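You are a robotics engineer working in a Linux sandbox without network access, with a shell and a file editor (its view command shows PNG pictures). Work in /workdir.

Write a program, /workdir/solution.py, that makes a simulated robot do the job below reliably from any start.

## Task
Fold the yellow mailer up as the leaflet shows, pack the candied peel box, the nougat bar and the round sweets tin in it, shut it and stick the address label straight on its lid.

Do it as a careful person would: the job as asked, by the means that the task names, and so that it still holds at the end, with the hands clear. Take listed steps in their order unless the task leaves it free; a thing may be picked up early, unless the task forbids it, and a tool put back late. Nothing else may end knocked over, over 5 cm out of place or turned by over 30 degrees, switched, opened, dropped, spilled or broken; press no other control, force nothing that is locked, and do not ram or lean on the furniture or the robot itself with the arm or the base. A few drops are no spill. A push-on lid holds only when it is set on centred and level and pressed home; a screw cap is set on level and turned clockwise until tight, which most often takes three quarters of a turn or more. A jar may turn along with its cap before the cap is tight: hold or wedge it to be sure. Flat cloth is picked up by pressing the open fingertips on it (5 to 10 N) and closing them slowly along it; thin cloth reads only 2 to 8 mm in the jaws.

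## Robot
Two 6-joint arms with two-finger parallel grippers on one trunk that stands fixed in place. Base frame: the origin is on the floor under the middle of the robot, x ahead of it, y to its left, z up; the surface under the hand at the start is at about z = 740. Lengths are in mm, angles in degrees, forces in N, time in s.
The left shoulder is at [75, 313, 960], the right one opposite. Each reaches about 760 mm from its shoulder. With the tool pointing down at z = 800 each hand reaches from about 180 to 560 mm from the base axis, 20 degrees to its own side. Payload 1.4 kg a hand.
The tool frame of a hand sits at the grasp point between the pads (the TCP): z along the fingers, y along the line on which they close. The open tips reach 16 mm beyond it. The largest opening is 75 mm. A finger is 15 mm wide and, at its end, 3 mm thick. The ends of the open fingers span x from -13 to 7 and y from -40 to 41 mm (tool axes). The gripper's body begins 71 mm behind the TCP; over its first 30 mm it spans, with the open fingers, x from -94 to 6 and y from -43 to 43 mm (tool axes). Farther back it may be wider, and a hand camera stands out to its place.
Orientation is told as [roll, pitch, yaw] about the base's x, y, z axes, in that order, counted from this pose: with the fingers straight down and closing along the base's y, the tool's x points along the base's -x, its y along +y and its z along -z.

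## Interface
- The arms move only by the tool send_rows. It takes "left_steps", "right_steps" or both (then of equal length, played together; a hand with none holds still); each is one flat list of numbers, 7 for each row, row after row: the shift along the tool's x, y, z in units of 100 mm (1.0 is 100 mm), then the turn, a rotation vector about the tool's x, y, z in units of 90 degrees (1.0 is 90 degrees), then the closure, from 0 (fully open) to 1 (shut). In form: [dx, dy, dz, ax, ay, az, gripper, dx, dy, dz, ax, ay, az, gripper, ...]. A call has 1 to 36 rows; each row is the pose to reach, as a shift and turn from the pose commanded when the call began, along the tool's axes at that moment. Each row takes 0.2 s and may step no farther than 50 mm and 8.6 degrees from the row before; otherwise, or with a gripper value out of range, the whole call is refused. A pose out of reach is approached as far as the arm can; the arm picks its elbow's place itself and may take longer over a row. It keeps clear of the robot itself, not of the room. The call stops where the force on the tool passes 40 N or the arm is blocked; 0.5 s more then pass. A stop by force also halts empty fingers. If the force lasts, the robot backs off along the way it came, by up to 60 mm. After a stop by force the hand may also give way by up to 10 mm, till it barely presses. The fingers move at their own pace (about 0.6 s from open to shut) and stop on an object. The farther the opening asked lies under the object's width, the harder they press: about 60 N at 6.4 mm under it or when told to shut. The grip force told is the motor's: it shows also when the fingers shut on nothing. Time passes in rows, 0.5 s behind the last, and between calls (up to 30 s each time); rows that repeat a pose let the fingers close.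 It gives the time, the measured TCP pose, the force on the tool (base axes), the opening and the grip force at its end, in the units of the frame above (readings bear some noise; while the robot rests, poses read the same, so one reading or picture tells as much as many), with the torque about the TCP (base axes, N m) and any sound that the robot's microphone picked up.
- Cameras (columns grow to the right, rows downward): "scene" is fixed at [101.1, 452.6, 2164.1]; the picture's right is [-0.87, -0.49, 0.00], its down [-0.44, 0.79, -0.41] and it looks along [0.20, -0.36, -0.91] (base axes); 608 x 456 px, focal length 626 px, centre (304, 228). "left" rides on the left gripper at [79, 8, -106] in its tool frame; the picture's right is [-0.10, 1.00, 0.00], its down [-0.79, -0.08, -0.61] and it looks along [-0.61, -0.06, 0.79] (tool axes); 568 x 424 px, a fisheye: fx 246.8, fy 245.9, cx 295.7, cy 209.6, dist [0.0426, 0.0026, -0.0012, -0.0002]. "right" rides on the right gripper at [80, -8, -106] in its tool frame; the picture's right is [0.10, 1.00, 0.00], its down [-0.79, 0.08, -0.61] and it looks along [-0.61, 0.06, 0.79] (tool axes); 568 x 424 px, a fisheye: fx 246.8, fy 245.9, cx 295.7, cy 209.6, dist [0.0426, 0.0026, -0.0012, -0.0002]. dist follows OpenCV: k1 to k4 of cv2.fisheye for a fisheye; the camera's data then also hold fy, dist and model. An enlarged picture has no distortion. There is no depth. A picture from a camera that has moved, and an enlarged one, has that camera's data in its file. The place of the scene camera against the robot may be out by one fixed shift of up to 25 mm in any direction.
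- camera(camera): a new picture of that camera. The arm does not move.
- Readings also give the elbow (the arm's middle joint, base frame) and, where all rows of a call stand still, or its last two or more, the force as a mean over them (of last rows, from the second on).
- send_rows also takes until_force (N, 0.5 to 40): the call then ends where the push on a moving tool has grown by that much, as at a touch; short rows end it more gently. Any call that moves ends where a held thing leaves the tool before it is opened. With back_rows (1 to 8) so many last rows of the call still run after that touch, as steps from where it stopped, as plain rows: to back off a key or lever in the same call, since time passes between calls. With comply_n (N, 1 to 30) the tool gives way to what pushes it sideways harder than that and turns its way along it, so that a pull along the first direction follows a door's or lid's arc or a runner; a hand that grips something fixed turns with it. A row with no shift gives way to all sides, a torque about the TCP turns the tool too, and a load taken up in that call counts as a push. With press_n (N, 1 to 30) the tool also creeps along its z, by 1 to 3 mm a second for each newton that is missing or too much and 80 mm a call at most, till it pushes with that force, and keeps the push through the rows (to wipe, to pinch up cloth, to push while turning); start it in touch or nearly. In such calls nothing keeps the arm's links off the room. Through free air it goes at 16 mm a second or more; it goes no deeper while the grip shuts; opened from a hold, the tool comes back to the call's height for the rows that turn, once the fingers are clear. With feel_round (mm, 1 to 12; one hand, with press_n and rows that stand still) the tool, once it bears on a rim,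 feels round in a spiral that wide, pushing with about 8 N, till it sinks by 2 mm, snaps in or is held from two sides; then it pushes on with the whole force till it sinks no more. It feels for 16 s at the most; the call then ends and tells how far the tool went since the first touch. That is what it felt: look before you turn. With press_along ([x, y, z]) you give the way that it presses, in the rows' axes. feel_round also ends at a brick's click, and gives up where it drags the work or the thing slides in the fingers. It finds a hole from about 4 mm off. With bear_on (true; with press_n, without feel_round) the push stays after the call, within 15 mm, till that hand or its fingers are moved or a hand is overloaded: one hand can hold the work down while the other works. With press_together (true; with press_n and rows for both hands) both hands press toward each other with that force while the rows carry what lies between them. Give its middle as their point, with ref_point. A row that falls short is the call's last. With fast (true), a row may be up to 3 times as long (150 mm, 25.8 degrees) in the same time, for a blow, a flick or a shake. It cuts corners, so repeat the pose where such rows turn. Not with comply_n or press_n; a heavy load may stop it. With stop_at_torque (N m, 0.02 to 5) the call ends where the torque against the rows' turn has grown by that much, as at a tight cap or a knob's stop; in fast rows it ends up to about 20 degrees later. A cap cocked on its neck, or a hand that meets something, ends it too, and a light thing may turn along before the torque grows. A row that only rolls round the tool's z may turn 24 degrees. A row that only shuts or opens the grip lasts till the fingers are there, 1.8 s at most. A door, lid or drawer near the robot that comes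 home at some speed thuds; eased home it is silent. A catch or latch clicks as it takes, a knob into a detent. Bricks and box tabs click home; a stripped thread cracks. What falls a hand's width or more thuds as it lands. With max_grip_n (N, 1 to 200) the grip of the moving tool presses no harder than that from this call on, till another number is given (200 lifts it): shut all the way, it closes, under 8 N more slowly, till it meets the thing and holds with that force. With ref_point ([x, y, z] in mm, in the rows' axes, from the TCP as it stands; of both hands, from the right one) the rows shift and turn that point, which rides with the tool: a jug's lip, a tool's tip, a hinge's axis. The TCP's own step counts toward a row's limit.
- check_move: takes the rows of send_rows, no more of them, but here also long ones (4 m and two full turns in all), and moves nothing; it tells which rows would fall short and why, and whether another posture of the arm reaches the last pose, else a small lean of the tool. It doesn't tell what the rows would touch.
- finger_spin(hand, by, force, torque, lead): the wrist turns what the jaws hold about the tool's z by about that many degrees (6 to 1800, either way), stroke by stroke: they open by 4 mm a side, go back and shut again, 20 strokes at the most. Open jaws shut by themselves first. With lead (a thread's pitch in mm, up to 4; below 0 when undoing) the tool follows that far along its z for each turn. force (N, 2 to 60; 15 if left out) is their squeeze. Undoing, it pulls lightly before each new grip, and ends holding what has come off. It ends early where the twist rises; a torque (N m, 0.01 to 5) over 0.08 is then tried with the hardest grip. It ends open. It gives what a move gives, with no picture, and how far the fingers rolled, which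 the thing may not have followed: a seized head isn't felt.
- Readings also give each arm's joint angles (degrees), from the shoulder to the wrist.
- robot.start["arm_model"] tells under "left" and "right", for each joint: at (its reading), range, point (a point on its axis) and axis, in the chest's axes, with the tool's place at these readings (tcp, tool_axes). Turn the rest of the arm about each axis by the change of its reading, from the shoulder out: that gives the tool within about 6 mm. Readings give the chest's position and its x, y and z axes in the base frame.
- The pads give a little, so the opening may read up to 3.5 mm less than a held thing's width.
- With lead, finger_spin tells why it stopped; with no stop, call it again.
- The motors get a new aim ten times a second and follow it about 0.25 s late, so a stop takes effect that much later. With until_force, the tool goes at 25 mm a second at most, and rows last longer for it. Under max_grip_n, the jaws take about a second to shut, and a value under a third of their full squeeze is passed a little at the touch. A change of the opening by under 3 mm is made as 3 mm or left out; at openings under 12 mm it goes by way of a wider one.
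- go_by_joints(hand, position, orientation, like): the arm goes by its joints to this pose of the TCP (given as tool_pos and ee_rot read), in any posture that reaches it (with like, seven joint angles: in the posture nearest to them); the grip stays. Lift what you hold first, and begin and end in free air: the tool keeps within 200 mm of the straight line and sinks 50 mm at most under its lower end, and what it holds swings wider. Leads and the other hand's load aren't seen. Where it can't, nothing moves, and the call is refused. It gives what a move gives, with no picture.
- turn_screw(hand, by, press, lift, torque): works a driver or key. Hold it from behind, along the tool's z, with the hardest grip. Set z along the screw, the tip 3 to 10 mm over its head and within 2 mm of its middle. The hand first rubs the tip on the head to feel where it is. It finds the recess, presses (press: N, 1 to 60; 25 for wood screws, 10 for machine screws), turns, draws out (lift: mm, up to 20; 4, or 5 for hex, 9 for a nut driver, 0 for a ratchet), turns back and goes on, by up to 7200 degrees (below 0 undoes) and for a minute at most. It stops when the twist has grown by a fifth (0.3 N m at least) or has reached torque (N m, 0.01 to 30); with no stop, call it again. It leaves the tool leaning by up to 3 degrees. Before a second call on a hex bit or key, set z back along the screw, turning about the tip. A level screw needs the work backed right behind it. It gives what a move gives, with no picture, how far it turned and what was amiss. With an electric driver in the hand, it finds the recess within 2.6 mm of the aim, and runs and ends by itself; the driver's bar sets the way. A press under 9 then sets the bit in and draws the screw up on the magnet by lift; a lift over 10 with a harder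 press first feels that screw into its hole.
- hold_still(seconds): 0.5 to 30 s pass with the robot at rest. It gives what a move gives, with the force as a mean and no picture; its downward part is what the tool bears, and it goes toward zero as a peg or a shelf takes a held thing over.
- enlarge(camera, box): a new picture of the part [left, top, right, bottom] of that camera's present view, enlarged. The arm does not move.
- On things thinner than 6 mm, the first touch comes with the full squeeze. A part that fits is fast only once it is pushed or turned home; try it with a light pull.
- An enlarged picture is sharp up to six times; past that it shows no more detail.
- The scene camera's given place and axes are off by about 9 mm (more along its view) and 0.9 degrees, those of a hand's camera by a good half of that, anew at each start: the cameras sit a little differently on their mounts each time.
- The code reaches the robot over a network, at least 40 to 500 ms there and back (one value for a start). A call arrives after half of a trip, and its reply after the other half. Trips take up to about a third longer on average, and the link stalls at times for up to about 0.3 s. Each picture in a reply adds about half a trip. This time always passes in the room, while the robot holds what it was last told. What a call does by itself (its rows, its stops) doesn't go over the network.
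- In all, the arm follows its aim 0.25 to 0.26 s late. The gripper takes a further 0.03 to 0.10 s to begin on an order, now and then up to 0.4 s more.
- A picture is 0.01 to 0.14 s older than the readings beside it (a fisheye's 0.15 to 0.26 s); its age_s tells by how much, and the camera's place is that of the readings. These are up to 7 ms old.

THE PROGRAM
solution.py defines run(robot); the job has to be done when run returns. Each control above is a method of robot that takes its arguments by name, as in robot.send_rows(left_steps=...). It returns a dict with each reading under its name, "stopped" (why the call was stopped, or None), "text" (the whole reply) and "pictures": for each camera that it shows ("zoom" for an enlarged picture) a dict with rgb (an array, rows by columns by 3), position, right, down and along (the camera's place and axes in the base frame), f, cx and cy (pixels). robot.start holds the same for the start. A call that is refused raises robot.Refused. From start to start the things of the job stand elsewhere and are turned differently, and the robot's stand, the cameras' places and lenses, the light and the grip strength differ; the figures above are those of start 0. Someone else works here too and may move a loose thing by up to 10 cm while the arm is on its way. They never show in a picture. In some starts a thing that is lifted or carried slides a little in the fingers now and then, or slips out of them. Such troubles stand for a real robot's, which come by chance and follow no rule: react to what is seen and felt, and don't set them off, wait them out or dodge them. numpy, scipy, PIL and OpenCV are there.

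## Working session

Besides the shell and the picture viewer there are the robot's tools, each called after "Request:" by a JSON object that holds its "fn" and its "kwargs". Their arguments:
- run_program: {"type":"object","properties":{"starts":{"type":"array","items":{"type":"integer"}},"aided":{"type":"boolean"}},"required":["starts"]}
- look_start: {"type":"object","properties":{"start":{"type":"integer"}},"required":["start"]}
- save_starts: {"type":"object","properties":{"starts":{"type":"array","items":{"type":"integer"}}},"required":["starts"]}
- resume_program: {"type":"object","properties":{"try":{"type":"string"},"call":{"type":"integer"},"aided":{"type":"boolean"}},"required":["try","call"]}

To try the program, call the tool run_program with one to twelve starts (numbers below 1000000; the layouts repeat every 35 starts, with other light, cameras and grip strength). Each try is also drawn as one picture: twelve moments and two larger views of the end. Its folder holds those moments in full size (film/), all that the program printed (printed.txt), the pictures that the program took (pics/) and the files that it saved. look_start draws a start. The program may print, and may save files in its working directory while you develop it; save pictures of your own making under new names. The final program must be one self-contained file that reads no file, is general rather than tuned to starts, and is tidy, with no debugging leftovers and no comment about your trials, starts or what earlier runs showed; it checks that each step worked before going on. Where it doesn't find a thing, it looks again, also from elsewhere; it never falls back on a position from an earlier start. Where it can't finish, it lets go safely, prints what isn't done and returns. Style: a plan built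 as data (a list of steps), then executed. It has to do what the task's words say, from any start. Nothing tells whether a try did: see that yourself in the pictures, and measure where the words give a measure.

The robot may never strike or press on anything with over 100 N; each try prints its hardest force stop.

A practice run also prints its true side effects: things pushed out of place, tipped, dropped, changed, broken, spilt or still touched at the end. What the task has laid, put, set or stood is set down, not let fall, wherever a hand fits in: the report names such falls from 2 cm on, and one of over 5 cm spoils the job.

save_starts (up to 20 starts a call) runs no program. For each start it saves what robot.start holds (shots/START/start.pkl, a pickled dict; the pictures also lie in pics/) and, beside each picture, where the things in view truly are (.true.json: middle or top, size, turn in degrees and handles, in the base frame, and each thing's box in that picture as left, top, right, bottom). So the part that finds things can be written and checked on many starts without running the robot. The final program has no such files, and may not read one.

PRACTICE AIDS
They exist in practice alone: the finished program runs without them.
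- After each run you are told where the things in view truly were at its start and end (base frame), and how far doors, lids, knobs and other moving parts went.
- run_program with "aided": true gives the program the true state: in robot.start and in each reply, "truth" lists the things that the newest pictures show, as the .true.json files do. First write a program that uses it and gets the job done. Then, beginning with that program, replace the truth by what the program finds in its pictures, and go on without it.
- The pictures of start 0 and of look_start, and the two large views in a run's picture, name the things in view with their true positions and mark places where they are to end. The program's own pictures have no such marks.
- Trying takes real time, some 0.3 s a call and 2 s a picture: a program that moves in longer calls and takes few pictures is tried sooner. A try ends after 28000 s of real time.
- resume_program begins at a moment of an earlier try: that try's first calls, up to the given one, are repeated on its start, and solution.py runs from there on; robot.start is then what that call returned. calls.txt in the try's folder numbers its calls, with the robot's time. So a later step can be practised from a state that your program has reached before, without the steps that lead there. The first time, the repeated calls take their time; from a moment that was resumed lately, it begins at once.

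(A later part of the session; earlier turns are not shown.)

```bash
cd /workdir; cat dev/mailer.py dev/harness.py; cat solution.py
```

```text
from ctl import *


def rectangle(u0, u1, v0, v1):
    return np.array([(u0, v0), (u1, v0), (u1, v1), (u0, v1)], float)


def panel_table():
    """Each panel's parent, a point on its crease, the crease's axis and its outline, all as the blank lies flat."""
    ear = np.array([(84.9, 56.5), (130.5, 56.5), (134.4, 60.5), (134.4, 108.5), (109.5, 122.8), (84.9, 124.5)])
    wing = np.array([(76.6, 129), (88, 130.5), (99, 135), (110, 142), (125, 156), (140, 173), (140, 201.5), (76.6, 223.5)])
    tuck = np.array([(-71.8, 229.6), (71.8, 229.6), (71.8, 274), (69, 286), (61, 293.5), (49, 296), (-49, 296), (-61, 293.5), (-69, 286), (-71.8, 274)])
    table = {'base': (None, (0, 54), (-1, 0, 0), rectangle(-88.3, 88.3, -54, 54)),
             'F': ('base', (0, -54), (-1, 0, 0), np.array([(-84.9, -126.3), (-11, -126.3), (0, -115.5), (11, -126.3), (84.9, -126.3), (84.9, -54), (-84.9, -54)])),
             'B': ('base', (0, 54), (1, 0, 0), rectangle(-84.9, 84.9, 54, 127)),
             'lid': ('B', (0, 127), (1, 0, 0), rectangle(-76.6, 76.6, 127, 229.6)),
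             'tuck': ('lid', (0, 229.6), (1, 0, 0), tuck)}
    for s, n in ((1, 'r'), (-1, 'l')):
        for name, parent, u, outline in [('fe', 'F', 84.9, ear * [1, -1]), ('be', 'B', 84.9, ear), ('W', 'lid', 76.6, wing),
                                         ('O', 'base', 88.3, rectangle(88.3, 161.3, -54.8, 54.8)),
                                         ('T', n + 'O', 161.3, rectangle(161.3, 168.2, -51, 51)),
                                         ('I', n + 'T', 168.2, np.array([(168.2, -51), (238, -48), (238, 48), (168.2, 51)]))]:
            table[n + name] = (parent, (s * u, 0), (0, -s, 0), outline * [s, 1])
    return table


PANELS = panel_table()


def panel_frames(angles):
    """For each panel, the motion that takes it from the flat blank to its folded place."""
    frames = {None: np.eye(4)}
    for name, (parent, point, axis, _) in PANELS.items():
        R = cv2.Rodrigues(np.radians(angles.get(name, 0.)) * np.array(axis, float))[0]
        point = np.array([*point, CARD / 2])
        frames[name] = frames[parent] @ rigid(R, point - R @ point)
    return frames


def rim_samples():
    out = {}
    for name, (_, _, _, outline) in PANELS.items():
        if cv2.contourArea(outline.astype(np.float32), True) < 0:
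            outline = outline[::-1]
        p, n, _ = edge_samples(outline, 5., 6.5) if name[1:] != 'T' else (np.zeros((0, 2)),) * 3
        keep = ~((np.abs(p[:, 0]) > 237) & (np.abs(np.abs(p[:, 1]) - 28) < 13))
        out[name] = np.c_[p, np.full(len(p), 2.)][keep], np.c_[-n[:, 1], n[:, 0], np.zeros(len(p))][keep]
    return out


RIMS = rim_samples()


class Mailer:
    """Where the mailer stands and how far each crease is folded: x, y, yaw and an angle for each panel."""

    def __init__(self, pose):
        self.state = {'x': pose[0, 3], 'y': pose[1, 3], 'yaw': np.degrees(np.arctan2(pose[1, 0], pose[0, 0]))}

    @property
    def pose(self):
        return flat_pose(self.state['x'], self.state['y'], self.state['yaw'])

    @staticmethod
    def frames(state):
        pose = flat_pose(state['x'], state['y'], state['yaw'])
        return {name: pose @ T for name, T in panel_frames(state).items() if name}

    def corners(self, state):
        return [apply(T, np.c_[PANELS[name][3], np.full(len(PANELS[name][3]), 2.)]) for name, T in self.frames(state).items()]

    def silhouette(self, view, state, scale=1.):
        corners = self.corners(state)
        px = np.round(((view.project(np.vstack(corners)) + 0.5) * scale - 0.5) * 16).astype(np.int32)
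        mask = np.zeros((np.array(view.bright.shape) * scale).astype(int), np.uint8)
        for outline in np.split(px, np.cumsum([len(c) for c in corners])[:-1]):
            cv2.fillPoly(mask, [outline], 1, shift=4)
        return mask

    def rim(self, state):
        frames = self.frames(state)
        return (np.vstack([apply(frames[name], p) for name, (p, _) in RIMS.items()]),
                np.vstack([d @ frames[name][:3, :3].T for name, (_, d) in RIMS.items()]))

    def search(self, view, votes, spans, rounds=2):
        """Try each free value in turn over its span, for the silhouette that covers the yellow best."""
        small = cv2.resize(votes, None, fx=0.5, fy=0.5, interpolation=cv2.INTER_AREA)
        start = dict(self.state)
        for k in range(rounds):
            for name, span in spans.items():
                values = self.state.get(name, 0.) + np.linspace(-span, span, 13) / (1 + 2 * k)
                scores = [np.sum(small[:m.shape[0], :m.shape[1]] * m) - 6 * ((x - start.get(name, 0.)) / span) ** 2 for x in values
                          for m in [self.silhouette(view, {**self.state, name: x}, 0.5)]]
                self.state[name] = values[np.argmax(scores)]

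    def refine(self, view, votes, spans, reaches=(8, 4, 2)):
        """Lay the silhouette's rim on the yellow's edges; tells how many of its points in sight were met, and of how many."""
        names, start = list(spans), dict(self.state)
        usual, spread = np.array([start.get(n, 0.) for n in names]), np.array([spans[n] for n in names], float)
        for reach in reaches:
            X, D = self.rim(self.state)
            px = view.project(X)
            along = view.project(X + D) - px
            n = np.c_[along[:, 1], -along[:, 0]] / (np.linalg.norm(along, axis=1, keepdims=True) + 1e-9)
            mask = self.silhouette(view, self.state).astype(np.float32)
            cover = view.sample(mask, px[:, None] + np.array([-7, -3, 3, 7])[None, :, None] * n[:, None])
            side = cover[:, :2].mean(1) - cover[:, 2:].mean(1)
            n *= np.sign(side)[:, None]
            ts = np.arange(-reach - 3, reach + 3.01, 0.5)
            line = px[:, None] + ts[None, :, None] * n[:, None]
            y, known = view.sample(view.yellow, line), view.sample(votes, line) != 0
            drop = y[:, 4:-8] - y[:, 8:-4]
            k = np.argmax(drop, 1).clip(1, drop.shape[1] - 2)
            a, b, c = (drop[np.arange(len(k)), k + i] for i in (-1, 0, 1))
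            edge = px + (ts[k + 6] + 0.5 * np.clip((a - c) / (2 * np.minimum(a - 2 * b + c, -1e-6)), -1, 1))[:, None] * n
            sight = (np.abs(side) > 0.9) & known[:, 0] & known[:, -1]
            ok = sight & (b > 0.12) & (b >= np.maximum(a, c))

            def errors(x):
                at = view.project(self.rim({**start, **dict(zip(names, usual + spread * x))})[0][ok])
                return np.r_[np.sum((at - edge[ok]) * n[ok], 1), x * 0.7]
            now = (np.array([self.state.get(n, 0.) for n in names]) - usual) / spread
            fit = least_squares(errors, now, loss='cauchy', f_scale=reach / 3, max_nfev=5, diff_step=None)
            self.state.update(zip(names, usual + spread * fit.x))
        return int(np.sum(np.abs(fit.fun[:ok.sum()]) < 1.2)), int(sight.sum())


def yellow_votes(view, split):
    """For each pixel: 1 where the card is, -1 where the table is, 0 for what may hide the card (dark, white or grey)."""
    smooth = cv2.GaussianBlur(view.rgb.astype(np.float32), (0, 0), 1.2)
    total = smooth.sum(2) + 30
    warm = (smooth[..., 0] - smooth[..., 2]) / total
    return np.where(view.yellow > split[0], 1, np.where((warm > split[1]) & (view.bright > split[2]), -1, 0)).astype(np.float32)


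def colour_split(view, mailer):
    """Limits between the card, the table and the robot, from a picture in which the mailer's place is known."""
    mask = mailer.silhouette(view, mailer.state)
    inside = cv2.erode(mask, np.ones((7, 7))) > 0
    around = (cv2.dilate(mask, np.ones((31, 31))) > 0) & (cv2.dilate(mask, np.ones((9, 9))) == 0)
    r, g, b = np.median(view.rgb[around].astype(float), 0)
    return (np.median(view.yellow[inside]) + np.median(view.yellow[around])) / 2, 0.62 * (r - b) / (r + g + b + 30), 0.35 * r


def locate(rig, **spans):
    """Look where the mailer is now; `spans` tells which creases may have moved, and how far."""
    box = rig.mailer
    view = rig.zoom(np.vstack(box.corners(box.state)), 14)
    votes = yellow_votes(view, rig.split)
    spans = {'x': 18, 'y': 18, 'yaw': 9, **spans}
    box.search(view, votes, spans)
    met, seen = box.refine(view, votes, spans)
    rig.box, rig.view, rig.votes = box.pose, view, votes
    return met, seen
"""Dev only: logs calls, saves the rig's state after each step so a try can be resumed."""
import pickle, os, glob, time, traceback, numpy as np
np.set_printoptions(suppress=True, linewidth=220, precision=1)
LOG = None
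def log(*a):
    print(*a, file=LOG, flush=True)
SHORT = {'front wall':'F','back wall':'B','right front ear':'rfe','left front ear':'lfe','right back ear':'rbe','left back ear':'lbe','right outer wall':'rO','left outer wall':'lO',
 'right wall top':'rT','left wall top':'lT','right inner wall':'rI','left inner wall':'lI','right lid wing':'rW','left lid wing':'lW'}
def angles(truth):
    out = []
    for t in truth or []:
        n = t['name'].replace('yellow mailer ', '')
        if 'now' in t and abs(t['now']) > 0.15: out.append(f"{SHORT.get(n, n)}={t['now']:.{int(abs(t['now'])<10)}f}")
        if t['name'] == 'yellow mailer': out.append(f"box={t['centre']},{t['yaw']},t{t['tilt']}")
    return ' '.join(sorted(out))
class Spy:
    def __init__(s, robot, n=0):
        s._r, s.n, s.start, s.Refused, s.truth, s.t = robot, n, robot.start, robot.Refused, robot.start.get('truth'), 0
    def __getattr__(s, name):
        f = getattr(s._r, name)
        def call(**kw):
            s.n += 1
            r = f(**kw)
            s.truth = r.get('truth', s.truth); s.t = r.get('time_s', s.t)
            extra = [l for l in r['text'].split('\n') if not l.startswith(('time_s', 'left_', 'right_', 'chest', 'left joints', 'right joints', 'taken')) and 'times; it has' not in l and not l.startswith(('stops so far', 'stopped in row'))]
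            if extra or r['stopped']: log(f'   !{s.n} {name}', r['stopped'], extra)
            return r
        return call
def start(robot, Rig, state=None):
    global LOG
    LOG = open('log.txt', 'w')
    if state:
        run, n = state
        rig = pickle.load(open(glob.glob(f'/workdir/runs/{run}*/state_{n}.pkl')[0], 'rb'))
        rig.robot = Spy(robot, n)
        for a in rig.arm.values(): a.__dict__.setdefault('point', np.array([0, 0, 16.])); a.__dict__.setdefault('gap', 75 * (1 - a.__dict__.get('grip', 0)))
    else:
        rig = Rig(Spy(robot))
    return rig
def save(rig, name=''):
    spy = rig.robot; rig.robot = None; reply = rig.reply
    rig.reply = {k: v for k, v in reply.items() if k not in ('pictures', 'truth')}
    rig.view = rig.votes = None
    pickle.dump(rig, open(f'state_{spy.n}.pkl', 'wb')); rig.robot = spy
    log(f'== {name} call {spy.n} t={spy.t}', angles(spy.truth))
def note(rig, name='', hands=('left', 'right')):
    B = np.linalg.inv(rig.box); s = ''
    for h in hands:
        a = rig.arm[h]; p = B @ a.pose; g = B @ a.goal; tip = p[:3, :3] @ a.point + p[:3, 3]; lean = np.degrees(np.arctan2(-p[:2, 2], -p[2, 2]))
        s += f" {h[0]}:{tip} e{tip - (g[:3, 3] + g[:3, :3] @ a.point)} L{lean.round()} w{a.width:.1f} f{np.linalg.norm(rig.reply[h + '_force']):.0f}"
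    record(rig)
    log(f'{rig.robot.n} {name}{s} |', angles(rig.robot.truth))
DATA = []
def record(rig):
    r = rig.reply
    DATA.append({h: dict(told=a.told.copy(), q=a.q.copy(), F=r.get(h + '_mean force', r[h + '_force']), M=r[h + '_wrist_torque']) for h, a in rig.arm.items()})
    pickle.dump(DATA, open('data.pkl', 'wb'))
def snap(rig, name, half=200, centre=(0, 40, 40), hands=()):
    import cv2
    from kin import apply
    c = np.array(centre); 
    v = rig.zoom(apply(rig.box, [c + [a * half, b * half * .8, 0] for a in (-1, 1) for b in (-1, 1)]), 0)
    ims = [v.rgb] + [cv2.resize(rig.look(h).rgb, (611, 456)) for h in hands]
    im = np.ascontiguousarray(np.hstack(ims)[:, :, ::-1]); cv2.putText(im, f'{rig.robot.n} {name}', (5, 18), 0, .6, (255, 255, 255), 2)
    cv2.imwrite(f'snap_{rig.robot.n:04d}.png', im)
    note(rig, name)
def overlay(rig, name='', hands=()):
    import cv2
    v, m = rig.view, rig.mailer
    im = np.ascontiguousarray(v.rgb[:, :, ::-1]).copy()
    for c in m.corners(m.state): cv2.polylines(im, [np.round(v.project(c) * 16).astype(np.int32)], True, (255, 60, 0), 1, cv2.LINE_AA, 4)
    im = np.hstack([cv2.resize(im, (608, 456))] + [cv2.resize(rig.look(h).rgb[:, :, ::-1], (611, 456)) for h in hands])
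    cv2.putText(im, f'{rig.robot.n} {name}', (5, 18), 0, .6, (255, 255, 255), 2)
    cv2.imwrite(f'snap_{rig.robot.n:04d}.png', im)
def seen(rig, name='', pic=True, hands=(), **spans):
    from mailer import locate
    t = time.process_time(); q = locate(rig, **spans); s = rig.mailer.state
    log(f'{rig.robot.n} SEE {name} {q} {time.process_time()-t:.1f}s', ' '.join(f'{k}={s[k]:.1f}' for k in ['x', 'y', 'yaw', *spans]), '|', angles(rig.robot.truth))
    if pic: overlay(rig, name, hands)
def attach(rig):
    from mailer import Mailer, colour_split
    from kin import apply
    rig.mailer = Mailer(rig.box)
    rig.split = colour_split(rig.zoom(np.vstack(rig.mailer.corners(rig.mailer.state)), 14), rig.mailer); log('split', rig.split)
import sys; sys.path.insert(0,'/workdir/dev')
from fold import *
from harness import *
def run(robot):
    rig=start(robot,Rig,('025',121))
    try:
        rig.mailer.state.update(F=50,B=10,base=5)
        go(rig,1,[hand_pose([60,-150,50],[1,0,0],0,-22),hand_pose([80,-150,120],[1,0,0],0,-10)]); park(rig,1)
        leave(rig,-1); seen(rig,'start',F=20,B=8,base=6,pic=False)
        drag(rig,330,-55,-90); seen(rig,'dragged',F=10,B=8,base=6)
        hold(rig,-1,-60,-15,50,back=-8); push_back_wall(rig,1,108); leave(rig,-1)
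        rig.mailer.state.update(B=45,base=0); seen(rig,'B',F=10,B=25,lid=10,pic=False); drag(rig,395,-55,-90); seen(rig,'B',F=10,B=25,lid=10); save(rig)
        park(rig,-1); peel(rig,1,(163.5,0),(1,0),(0,-1,0),8,16,35); seen(rig,'I',rI=20,pic=False)
        hold(rig,-1,-45,0,70); push_ear(rig,1,-1); push_ear(rig,1,1); snap(rig,'ears',220); save(rig)
        roll_side(rig,1); save(rig)
    except Exception:
        log(traceback.format_exc())
```

View /workdir/pics/leaf.png

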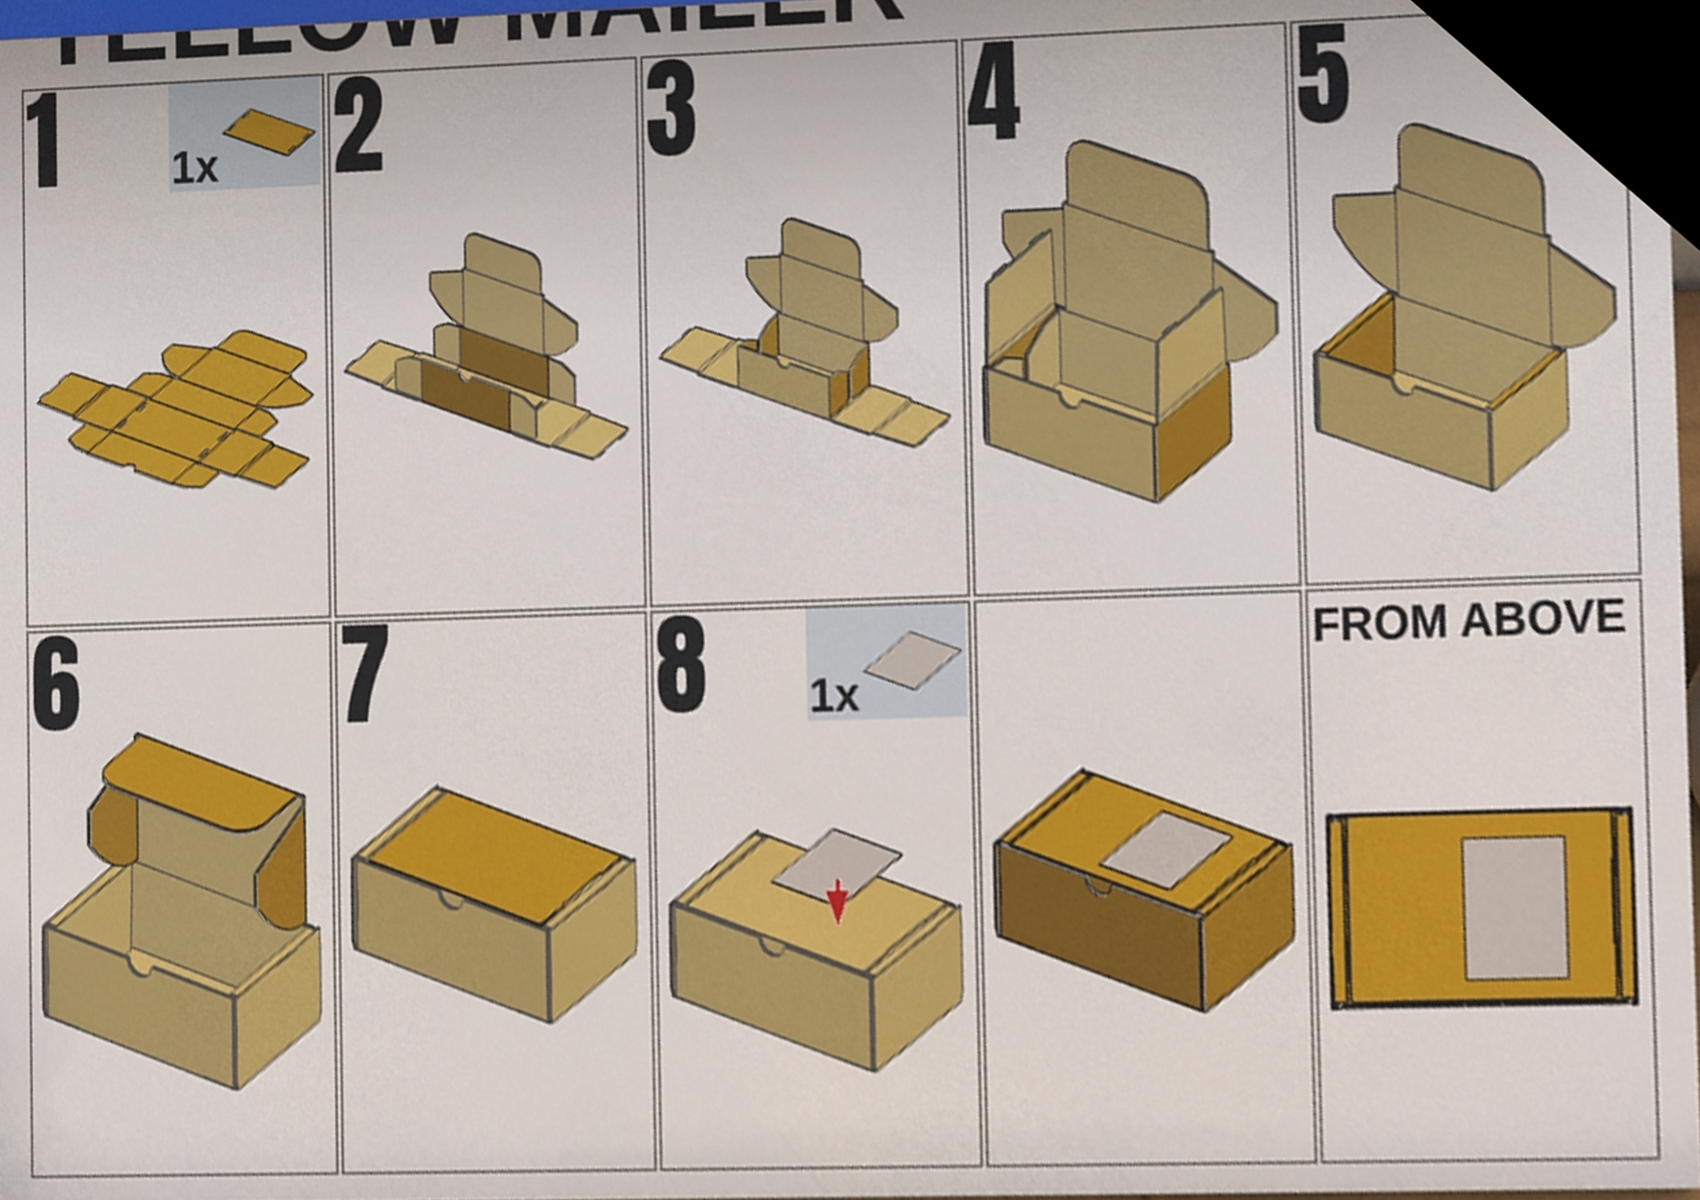

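View /workdir/start0/pics/000_scene.png

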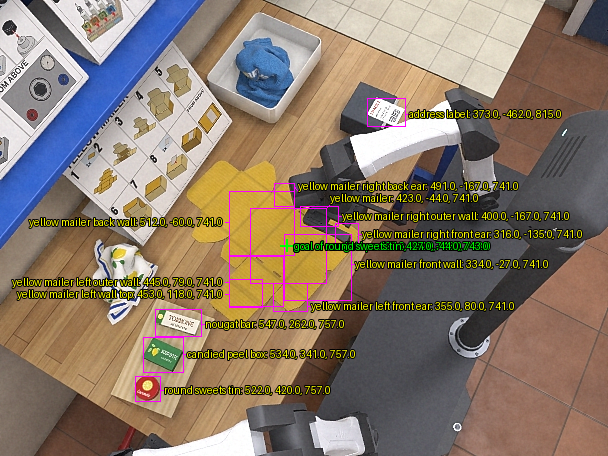

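```bash
cd /workdir; cat dev/plan.py dev/geo.py dev/kin.py; cat dev/vis.py
```

```text
"""Dev only: articulated mailer, clearances of hand poses (given in the mailer's frame), drawings."""
from geo import *
import pickle
np.set_printoptions(suppress=True,precision=1,linewidth=200)
def panels(a):
    """a: dict of hinge angles -> {name: (T, polygon)}; polygon in flat coordinates, T takes flat (u,v,z) to the folded frame."""
    def hinge(p,axis,ang):
        R=rot(axis,ang); p=np.array([*p,1.5]); return rigid(R,p-R@p)
    g=lambda k:a.get(k,0); out={}
    rect=lambda u0,u1,v0,v1:np.array([(u0,v0),(u1,v0),(u1,v1),(u0,v1)],float)
    out['base']=(np.eye(4),rect(-88.3,88.3,-54,54))
    F=hinge((0,-54),(-1,0,0),g('F')); Bk=hinge((0,54),(1,0,0),g('B')); L=Bk@hinge((0,127),(1,0,0),g('lid'))
    out['F']=(F,rect(-84.9,84.9,-126.3,-54)); out['B']=(Bk,rect(-84.9,84.9,54,126.8)); out['lid']=(L,rect(-76.6,76.6,127,229.6))
    out['tuck']=(L@hinge((0,229.6),(1,0,0),g('tuck')),np.array([(-71.8,229.6),(71.8,229.6),(71.8,274),(65.5,290.5),(49,296),(-49,296),(-65.5,290.5),(-71.8,274)]))
    ear=np.array([(84.9,56.5),(130.5,56.5),(134.4,60.5),(134.4,108.5),(109.5,122.8),(84.9,124.5)])
    wing=np.array([(76.6,129),(88,130.5),(99,135),(110,142),(125,156),(140,173),(140,201.5),(76.6,223.5)])
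    for s,n in ((1,'r'),(-1,'l')):
        ax=(0,-s,0); m=np.array([s,1])
        out[n+'fe']=(F@hinge((s*84.9,0),ax,g(n+'fe')),ear*[s,-1]); out[n+'be']=(Bk@hinge((s*84.9,0),ax,g(n+'be')),ear*m)
        out[n+'W']=(L@hinge((s*76.6,0),ax,g(n+'W')),wing*m)
        O=hinge((s*88.3,0),ax,g(n+'O')); T=O@hinge((s*161.3,0),ax,g(n+'T')); I=T@hinge((s*168.2,0),ax,g(n+'I'))
        out[n+'O']=(O,rect(88.3,161.3,-54.8,54.8)*m); out[n+'T']=(T,rect(161.3,168.2,-51,51)*m); out[n+'I']=(I,np.array([(168.2,-51),(238,-48),(238,48),(168.2,51)])*m)
    return out
def panel_dist(T,poly,X):
    """distance of points to a panel (3 thick)"""
    Y=apply(inv(T),X); P=Y[:,:2]; d=np.full(len(P),1e9); sg=[]
    for a,b in zip(poly,np.roll(poly,-1,0)):
        e=b-a; t=np.clip((P-a)@e/(e@e),0,1); d=np.minimum(d,np.linalg.norm(P-a-t[:,None]*e,axis=1)); sg.append(e[0]*(P-a)[:,1]-e[1]*(P-a)[:,0])
    sg=np.array(sg); d[(sg>=0).all(0)|(sg<=0).all(0)]=0
    return np.hypot(d,np.abs(Y[:,2]-1.5))-1.5
class Fake(Arm):
    def __init__(s,hand):
        s.hand=hand; s.offset=np.zeros(6); s.flex=np.zeros(6); s.play=0; s.slack=0; s.heading=np.zeros(6)
def ordered(hand,T,F):
    q=arm_joints(hand,T); P,A,_=arm_frames(hand,q)
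    return arm_frames(hand,q+np.sum(np.cross(apply(T,TIP)-P,F)*A,1)*1e-3/STIFFNESS)[2]
BOXES=[(312,138),(340,60),(339,13),(364,-58),(426,-100),(444,-46),(435,34),(391,70)]
def check(name,boxes=BOXES,angles=None,near=12,**hands):
    """hands: left=(T, width, force) in the mailer's frame"""
    rows=[]
    for b in boxes:
        B=flat_pose(b[0],b[1],b[2] if len(b)>2 else -90); pts={}; cmd={}; r={}
        for h,(T,w,*f) in hands.items():
            W=B@T; r['m'+h[0]]=Fake(h).margin(W)
            if r['m'+h[0]]<-50: continue
            pts[h]=arm_pts(h,W,w); r['deck'+h[0]]=deck_dist(pts[h]).min(); r['q3'+h[0]]=-arm_joints(h,W)[2]
            C=ordered(h,W,B[:3,:3]@np.array(f[0],float)) if f else W
            cmd[h]=arm_pts(h,C,w) if arm_joints(h,C) is not None else pts[h]
        if len(pts)==2: r['arms']=arms_dist(*pts.values())[0]; r['cmd']=arms_dist(*cmd.values())[0]
        rows.append(r)
    keys=sorted({k for r in rows for k in r})
    s=name+': '+' '.join(f"{k}={min(r.get(k,99) for r in rows):.0f}@{int(np.argmin([r.get(k,99) for r in rows]))}" for k in keys)
    for h,(T,w,*f) in hands.items():
        X=apply(T,gripper_pts(h,w)); body=X[np.linalg.norm(X-apply(T,TIP),axis=1)>w/2+20]
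        s+=f' | {h[0]} low={X[:,2].min():.0f},{body[:,2].min():.0f}'
        if angles is not None:
            for n,(P,poly) in panels(angles).items():
                d=panel_dist(P,poly,X)
                if d.min()<near and n!='base': s+=f' {n}:{d.min():.0f}({apply(inv(T),X[d.argmin()])[2]:.0f})'
    print(s)
def draw(angles,box=(400,0),**hands):
    """three views: from the robot, from the right, from above"""
    ims=[]; B=flat_pose(*box,-90)
    for ax,lo,hi in (((0,2),(-300,-10),(300,290)),((1,2),(-240,-10),(200,290)),((0,1),(-300,-160),(300,140))):
        im=np.full((hi[1]-lo[1],hi[0]-lo[0],3),255,np.uint8)
        px=lambda X:np.c_[X[:,ax[0]]-lo[0],hi[1]-X[:,ax[1]]].astype(int)
        for (h,(T,w,*f)),col in zip(hands.items(),((200,120,60),(60,60,220))):
            X=apply(inv(B),arm_pts(h,B@T,w)) if arm_joints(h,B@T) is not None else apply(T,gripper_pts(h,w))
            for p in px(X): cv2.circle(im,tuple(map(int,p)),0,col,-1)
        for n,(P,poly) in panels(angles).items():
            cv2.polylines(im,[px(apply(P,np.c_[poly,np.full(len(poly),1.5)]))],True,(0,130,0),1)
        ims.append(im)
    return np.hstack(ims)
def sheet(ims): cv2.imwrite('/workdir/pics/t.png',np.vstack(ims))
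def finger(T0,w,toward):
    """tool point of the fingertip that lies toward this direction"""
    return np.array([0,np.sign(T0[:3,1]@np.array(toward,float))*w/2,16])
"""Dev only: surface points of the gripper and wrist, card panels, clearances."""
from ctl import *
from scipy.spatial import cKDTree, ConvexHull
def finger_pts(width):
    P=[]
    for d in np.r_[0:70:3,76]:
        z=16-d; xl=np.interp(d,[0,48,67,76],[-6,-56,-95,-95]); t=np.interp(d,[0,10,28,45,68,76],[2.2,4,8,14,25,27])
        for x in np.linspace(xl,6,int((6-xl)/4)+2):
            for s in (-1,1):
                P+=[(x,s*width/2,z),(x,s*(width/2+t),z)]
                if x in (xl,6): P+=[(x,s*(width/2+k*t),z) for k in (.25,.5,.75)]
    return np.array(P)
def boxpts(lo,hi,step=7):
    ax=[np.linspace(a,b,int((b-a)/step)+2) for a,b in zip(lo,hi)]
    G=np.stack(np.meshgrid(*ax),-1).reshape(-1,3)
    return G[((G==lo)|(G==hi)).any(1)]
def cyl(a,b,r,step=9):
    a,b=np.array(a,float),np.array(b,float); d=(b-a)/np.linalg.norm(b-a); e=np.cross(d,[.3,.5,.81]); e/=np.linalg.norm(e); f=np.cross(d,e)
    ring=[np.cos(t)*e+np.sin(t)*f for t in np.linspace(0,6.283,int(6.283*r/step)+2)]
    return np.array([a+(b-a)*s+r*q for s in np.linspace(0,1,int(np.linalg.norm(b-a)/step)+2) for q in ring]+[c+r*k*q for c in (a,b) for k in (.3,.65) for q in ring[::2]])
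_c={}
def gripper_pts(hand,width,cam=True):
    k=(hand,round(width),cam)
    if k not in _c:
        s=SIDE[hand]; w=max(43,width/2+27)
        P=[finger_pts(width),boxpts([-95,-w,-68],[6,w,-60]),boxpts([-95,-43,-88],[6,43,-68]),cyl([-44,0,-88],[-44,0,-145],29)]
        if cam: P+=[cyl([-15,0,-123],[80,-8*s,-123],6),boxpts([72,-8*s-14,-132],[102,-8*s+14,-102])]
        _c[k]=np.vstack(P)
    return _c[k]
def arm_pts(hand,T,width=0,cam=True):
    q=arm_joints(hand,T); P,A,_=arm_frames(hand,q)
    W=P[4]; z=T[:3,2]
    out=[apply(T,gripper_pts(hand,width,cam)),cyl(W+22*z,W-35*z,30),cyl(W-30*A[4],W+ 55*SIDE[hand]*-A[4],30),cyl(P[3]-35*A[3],P[3]+35*A[3],31),cyl(P[3],W,28)]
    up=np.cross(A[2],P[3]-P[2]); up/=np.linalg.norm(up)
    out.append(cyl(P[2]-45*up,P[3],26,14))
    return np.vstack(out)
def deck_dist(X):
    lo,hi=np.array([-80,-410,850]),np.array([160,410,893])
    return np.linalg.norm(np.maximum(np.maximum(lo-X,X-hi),0),axis=1)
def arms_dist(A,B):
    d,i=cKDTree(A).query(B); k=d.argmin(); return d[k],i[k],k
import numpy as np, cv2
from scipy.spatial.transform import Rotation as Rot
from scipy.optimize import least_squares

DOWN = np.diag([-1., 1., -1.])
SIDE = {'left': -1, 'right': 1}
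LIMITS = np.array([[-148, 173], [-88, 118], [2, 175], [-88, 88], [2, 178], [-118, 118]], float)


def rot(axis, degrees):
    axis = np.asarray(axis, float)
    return Rot.from_rotvec(axis / np.linalg.norm(axis) * degrees, degrees=True).as_matrix()


def rpy2R(rpy):
    return Rot.from_euler('xyz', rpy, degrees=True).as_matrix() @ DOWN


def R2rpy(R):
    return Rot.from_matrix(R @ DOWN).as_euler('xyz', degrees=True)


def rigid(R=np.eye(3), p=(0, 0, 0)):
    T = np.eye(4)
    T[:3, :3], T[:3, 3] = R, p
    return T


def twist(x):
    """Rigid motion from a shift (mm) and a rotation vector (degrees)."""
    return rigid(Rot.from_rotvec(np.radians(x[3:6])).as_matrix(), x[:3])


def untwist(T):
    return np.r_[T[:3, 3], Rot.from_matrix(T[:3, :3]).as_rotvec(degrees=True)]


def apply(T, X):
    return np.asarray(X, float) @ T[:3, :3].T + T[:3, 3]


inv = np.linalg.inv


def arm_frames(hand, q):
    """Points and axes of the six joints, and the tool's pose, in the base frame."""
    s = SIDE[hand]
    points = np.array([[60, 0, 0], [80, 0, 0], [80, 0, 264], [20, 0, 509], [20, 0, 583], [20, 0, 583.]]) + [0, -300 * s, 960]
    axes = np.array([[0, 0, s], [0, 1, 0], [0, 1, 0], [0, 1, 0], [s, 0, 0], [0, 1, 0.]])
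    T, P, A = np.eye(4), [], []
    for p, a, angle in zip(points, axes, np.radians(q)):
        P.append(apply(T, p))
        A.append(T[:3, :3] @ a)
        R = cv2.Rodrigues(a * angle)[0]
        T = T @ rigid(R, p - R @ p)
    tool = rigid(np.array([[1, 0, 0], [0, 0, s], [0, -s, 0.]]), [64, -133.7 * s, 1543])
    return np.array(P), np.array(A), T @ tool


def arm_joints(hand, T):
    """Joint angles of the elbow-up posture for a tool pose, or None where the arm is too short."""
    s = SIDE[hand]
    wrist = apply(T, [-44, 0, -166.3]) - [60, -300 * s, 960]
    heading = np.arctan2(wrist[1], wrist[0])
    out, across = np.array([np.cos(heading), np.sin(heading), 0]), np.array([-np.sin(heading), np.cos(heading), 0])
    z = T[:3, 2]
    pitch = np.arctan2(z @ out, z[2])
    if pitch < -0.5:
        pitch += 2 * np.pi
    q5 = np.arccos(np.clip(s * (z @ across), -1, 1))
    r, h = wrist @ out - 20 - 74 * np.sin(pitch), wrist[2] - 74 * np.cos(pitch)
    upper, fore, crank = 264., np.hypot(245, 60), np.arctan2(60, 245)
    c = (r * r + h * h - upper ** 2 - fore ** 2) / (2 * upper * fore)
    if abs(c) > 1:
        return None
    bend = np.arccos(c)
    q2 = np.arctan2(r, h) - np.arctan2(fore * np.sin(bend), upper + fore * np.cos(bend))
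    q3 = bend + crank
    q = np.degrees([s * heading, q2, q3, pitch - q2 - q3, q5, 0])
    R = arm_frames(hand, q)[2][:3, :3].T @ T[:3, :3]
    q[5] = s * np.degrees(np.arctan2(R[1, 0], R[0, 0]))
    return q


def joint_margin(hand, T):
    q = arm_joints(hand, T)
    return -99. if q is None else float(np.min(np.minimum(q - LIMITS[:, 0], LIMITS[:, 1] - q)))
from kin import *

CARD = 2.7          # thickness of the card


class View:
    """A picture with its camera; `pose` takes camera axes (right, down, along) to the base frame."""

    def __init__(self, picture):
        self.rgb = picture['rgb']
        R = Rot.from_matrix(np.array([picture['right'], picture['down'], picture['along']]).T).as_matrix()
        self.told = rigid(R, picture['position'])
        self.pose = self.told.copy()
        self.f = np.array([picture['f'], picture.get('fy', picture['f'])])
        self.centre = np.array([picture['cx'], picture['cy']]) - 0.5
        self.dist = picture.get('dist')
        smooth = cv2.GaussianBlur(self.rgb.astype(np.float32), (0, 0), 0.7)
        r, g, b = smooth[..., 0], smooth[..., 1], smooth[..., 2]
        self.bright = np.maximum(r, g)
        self.yellow = (g - b) / (r + g + b + 30) * 3

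    def project(self, X, pose=None):
        pose = self.pose if pose is None else pose
        c = (np.asarray(X, float) - pose[:3, 3]) @ pose[:3, :3]
        if self.dist is None:
            return c[..., :2] / c[..., 2:] * self.f + self.centre
        r = np.hypot(c[..., 0], c[..., 1]) + 1e-9
        t = np.minimum(np.arctan2(r, c[..., 2]), 1.6)
        k = self.dist
        d = t * (1 + t ** 2 * (k[0] + t ** 2 * (k[1] + t ** 2 * (k[2] + t ** 2 * k[3]))))
        return c[..., :2] * (d / r)[..., None] * self.f + self.centre

    def sample(self, image, px, outside=0):
        px = np.asarray(px, np.float32)
        flat = px.reshape(px.shape[0], -1, 2)
        out = cv2.remap(image, flat[..., 0], flat[..., 1], cv2.INTER_LINEAR, borderValue=outside)
        return out.reshape(px.shape[:-1] + image.shape[2:])


HALF = [(0, -115.5), (7.5, -118.5), (11, -126.3), (84.9, -126.3), (84.9, -124.5), (109.5, -122.5), (134.4, -108.5), (134.4, -60.5),
        (130.5, -56.5), (86, -56.5), (86, -54.5), (93, -54.8), (161.3, -54.8), (161.3, -51), (237.9, -48), (237.9, 48), (161.3, 51),
        (161.3, 54.8), (93, 54.8), (86, 54.5), (86, 56.5), (130.5, 56.5), (134.4, 60.5), (134.4, 108.5), (109.5, 122.8), (84.9, 124.5), (84.9, 126.8),
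        (76.6, 126.8), (76.6, 129), (88, 130.5), (99, 135), (110, 142), (125, 156), (140, 173), (140, 201.5), (76.6, 223.5), (76.6, 229.6),
        (71.8, 229.6), (71.8, 274), (70, 284), (65.5, 290.5), (58, 294.8), (49, 296), (0, 296)]
OUTLINE = np.array(HALF + [(-u, v) for u, v in HALF[-2:0:-1]])


def edge_samples(polygon, step=5., shortest=10.):
    """Points along a counter-clockwise polygon's longer sides, with their outward normals."""
    points, normals, ids = [], [], []
    for i, (a, b) in enumerate(zip(polygon, np.roll(polygon, -1, 0))):
        length = np.linalg.norm(b - a)
        if length >= shortest:
            d = (b - a) / length
            for t in np.linspace(3, length - 3, int(length / step)):
                points.append(a + t * d)
                normals.append([d[1], -d[0]])
                ids.append(i)
    return np.array(points), np.array(normals), np.array(ids)


def blank_samples():
    p, n, ids = edge_samples(OUTLINE)
    slit = (np.abs(np.abs(p[:, 1]) - 55.5) < 3) & (np.abs(p[:, 0]) < 138)
    tab = (np.abs(p[:, 0]) > 237) & (np.abs(np.abs(p[:, 1]) - 28) < 13)
    keep = ~slit & ~tab
    return np.c_[p[keep], np.full(keep.sum(), CARD)], np.c_[n[keep], np.zeros(keep.sum())], ids[keep]


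def find_edges(view, pose, X, N, reach):
    """Where yellow ends near each model point: pixels, image normals and which were found."""
    px = view.project(X, pose)
    along = view.project(X + np.cross([0, 0, 1.], N), pose) - px
    n = np.c_[along[:, 1], -along[:, 0]]
    n /= np.linalg.norm(n, axis=1, keepdims=True) + 1e-9
    n *= np.sign(np.sum(n * (view.project(X + N, pose) - px), 1, keepdims=True))
    ts = np.arange(-reach - 3, reach + 3.01, 0.5)
    line = px[:, None] + ts[None, :, None] * n[:, None]
    y, v = view.sample(view.yellow, line), view.sample(view.bright, line)
    drop = (y[:, 4:-8] - y[:, 8:-4]) * (np.minimum(v[:, :-12], v[:, 12:]) > 0.45 * v[:, :-12].clip(90))
    k = np.argmax(drop, 1).clip(1, drop.shape[1] - 2)
    i = np.arange(len(k))
    a, b, c = drop[i, k - 1], drop[i, k], drop[i, k + 1]
    t = ts[k + 6] + 0.5 * np.clip((a - c) / (2 * np.minimum(a - 2 * b + c, -1e-6)), -1, 1)
    return px + t[:, None] * n, n, (b > 0.1) & (b >= np.maximum(a, c))


def fit_camera(view, T, reaches=(20, 10, 5, 3, 2)):
    """Camera pose that lays the flat blank at T over its picture."""
    X, N, _ = blank_samples()
    X, N = apply(T, X), N @ T[:3, :3].T
    pose = view.pose
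    for reach in reaches:
        px, n, ok = find_edges(view, pose, X, N, reach)
        def errors(x):
            return np.r_[np.sum((view.project(X[ok], pose @ twist(x)) - px[ok]) * n[ok], 1), x * 0.003]
        fit = least_squares(errors, np.zeros(6), loss='cauchy', f_scale=reach / 5, x_scale=[1, 1, 1, .2, .2, .2])
        pose = pose @ twist(fit.x)
    return pose, fit.fun[:-6], ok


TABLE = 740.


def flat_pose(x, y, yaw, z=TABLE):
    return rigid(rot([0, 0, 1], yaw), [x, y, z])


def top_view(view, image, T, half, step):
    """The picture as seen from straight above on the plane z = 0 of T; rows run along v, columns along u."""
    uu, vv = np.meshgrid(np.arange(-half[0], half[0] + 1e-6, step), np.arange(-half[1], half[1] + 1e-6, step))
    return view.sample(image, view.project(apply(T, np.stack([uu, vv, 0 * uu], -1))))


def find_blank(view):
    """Pose of the flat blank by its outline, and how well it matches (0 to 1)."""
    step, half, size = 5., 650, 330
    field = top_view(view, view.yellow * (view.bright > 60), flat_pose(400, 0, 0, TABLE + CARD), (half, half), step)
    field = np.clip(field, np.percentile(field[field > 0], 60), None).astype(np.float32)
    best = (-1, None)
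    for yaw in range(0, 360, 3):
        shape = np.zeros((int(2 * size / step) + 1,) * 2, np.float32)
        corners = (OUTLINE @ rot([0, 0, 1], yaw)[:2, :2].T + size) / step
        cv2.fillPoly(shape, [np.round(corners * 16).astype(np.int32)], 1, shift=4)
        rim = cv2.dilate(shape, np.ones((11, 11))) - shape
        score = cv2.matchTemplate(field, shape / shape.sum() - rim / rim.sum(), cv2.TM_CCORR)
        _, top, _, (i, j) = cv2.minMaxLoc(score)
        if top > best[0]:
            best = (top, flat_pose(400 - half + size + i * step, -half + size + j * step, yaw))
    return best[1], best[0]


def fingertips(view, tool, width):
    """The two fingertips in a hand camera's picture: model points (tool axes) and their pixels."""
    tips = np.array([[6, s * (width / 2 + 1), 16] for s in (-1, 1)])
    guess = view.project(apply(tool, tips))
    up = np.array([guess[1, 1] - guess[0, 1], guess[0, 0] - guess[1, 0]])
    up /= np.linalg.norm(up)
    dark = (view.bright < 0.42 * np.percentile(view.bright, 75)).astype(np.uint8)
    core = cv2.morphologyEx(dark, cv2.MORPH_OPEN, np.ones((7, 7)))
    count, labels = cv2.connectedComponents(core)
    found = []
    for tip, px in zip(tips, guess):
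        i, j = np.round(view.project(apply(tool, tip + [-8, 0, -22]))).astype(int)
        near = labels[max(j - 40, 0):j + 40, max(i - 60, 0):i + 60]
        if not near.any():
            return None
        finger = (labels == np.bincount(near[near > 0]).argmax()).astype(np.uint8)
        pts = np.argwhere(cv2.dilate(finger, np.ones((5, 5))) & dark)[:, ::-1].astype(float)
        height = pts @ up
        end = pts[height > height.max() - 3].mean(0)
        found.append(end + up * (height.max() - end @ up))
    found = np.array(found)
    return (tips, found) if np.abs(found - guess).max() < 70 else None
```

```bash
cd /workdir; grep -h '!' runs/*/log.txt | cut -c1-420 | sort | uniq | tail -12; tail -5 runs/025*/calls.txt | cut -c1-300; ls runs/025*; python3 - <<'E'
import pickle,glob,sys
sys.path.insert(0,'dev')
from fold import *
r=pickle.load(open(glob.glob('runs/025*/state_121.pkl')[0],'rb'))
print(r.reply.keys()); print(r.reply['text'])
E
```

```text
   !64 send_rows None ['right hand out of reach, approached as far as the arm can: row 1 (row 1: the arm would meet the other arm; short by 10.0 mm and 1.0 degrees)']
   !65 send_rows None ['right hand out of reach, approached as far as the arm can: row 1 (row 1: the arm would meet the other arm; short by 21.0 mm and 4.0 degrees)']
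   !66 send_rows None ['right hand out of reach, approached as far as the arm can: row 1 (row 1: the arm would meet the other arm; short by 26.0 mm and 5.0 degrees)']
   !67 send_rows None ['right hand out of reach, approached as far as the arm can: row 1 (row 1: the arm would meet the other arm; short by 28.0 mm and 5.0 degrees)']
   !68 send_rows None ['right hand out of reach, approached as far as the arm can: row 1 (row 1: the arm would meet the other arm; short by 25.0 mm and 3.0 degrees)']
   !69 send_rows None ['right hand out of reach, approached as far as the arm can: row 1 (row 1: the arm would meet the other arm; short by 21.0 mm and 3.0 degrees)']
   !93 send_rows stopped in row 8 (right hand): the force on the tool passed its limit at 40 N (the readings are from after the stop); the commanded pose is now the measured one ['stops so far: 1, the hardest at 40 N', 'stopped in row 8 (right hand): the force on the tool passed its limit at 40 N (the readings are from after the stop); the commanded pose is now the measured one']
   !94 send_rows None ['stops so far: 1, the hardest at 40 N']
   !96 send_rows None ['stops so far: 1, the hardest at 40 N']
   !97 send_rows None ['stops so far: 1, the hardest at 40 N']
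   !98 hold_still None ['stops so far: 1, the hardest at 40 N']
   !99 send_rows None ['stops so far: 1, the hardest at 40 N']
117 233.4 s send_rows
118 254.3 s hold_still
119 257.8 s send_rows
120 259.7 s hold_still
121 260.1 s enlarge
calls.txt
data.pkl
film
film.png
log.txt
pics
printed.txt
snap_0114.png
snap_0121.png
solution.py
state_121.pkl
dict_keys(['stopped', 'text', 'time_s', 'left_tool_pos', 'left_ee_rot', 'left_force', 'left_mean force', 'left_wrist_torque', 'left_grip_width', 'left_grasp_force', 'left_joint angles', 'left_elbow', 'right_tool_pos', 'right_ee_rot', 'right_force', 'right_mean force', 'right_wrist_torque', 'right_grip_width', 'right_grasp_force', 'right_joint angles', 'right_elbow', 'chest position', 'chest axes'])
time_s: 259.7
left_tool_pos: [452.0, 9.0, 757.7]
left_ee_rot: [-2.4, -37.1, -83.5]
left_force: [-1.1, 1.2, 18.8]
left_mean force: [-1.02, 1.17, 18.9]
left_wrist_torque: [-0.01, -0.02, -0.03]
left_grip_width: 48.8
left_grasp_force: 0.1
left_joint angles: [29.9, 49.1, 0.0, 90.5, 18.3, 59.3, -48.2]
left_elbow: [249.9, 190.0, 1133.0]
right_tool_pos: [332.3, -113.0, 795.5]
right_ee_rot: [-22.9, -1.8, 94.3]
right_force: [-0.9, -1.5, 1.8]
right_mean force: [-0.9, -1.83, 0.89]
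right_wrist_torque: [0.01, -0.01, 0.0]
right_grip_width: 30.0
right_grasp_force: 0.0
right_joint angles: [47.2, 19.9, 0.0, 132.0, 9.8, 104.0, -49.1]
right_elbow: [134.9, -220.0, 1208.0]
chest position: [-0.4, -0.1, 960.1]
chest axes: [[1.0, 0.0, 0.0003], [0.0, 1.0, 0.0], [-0.0003, 0.0, 1.0]]
```

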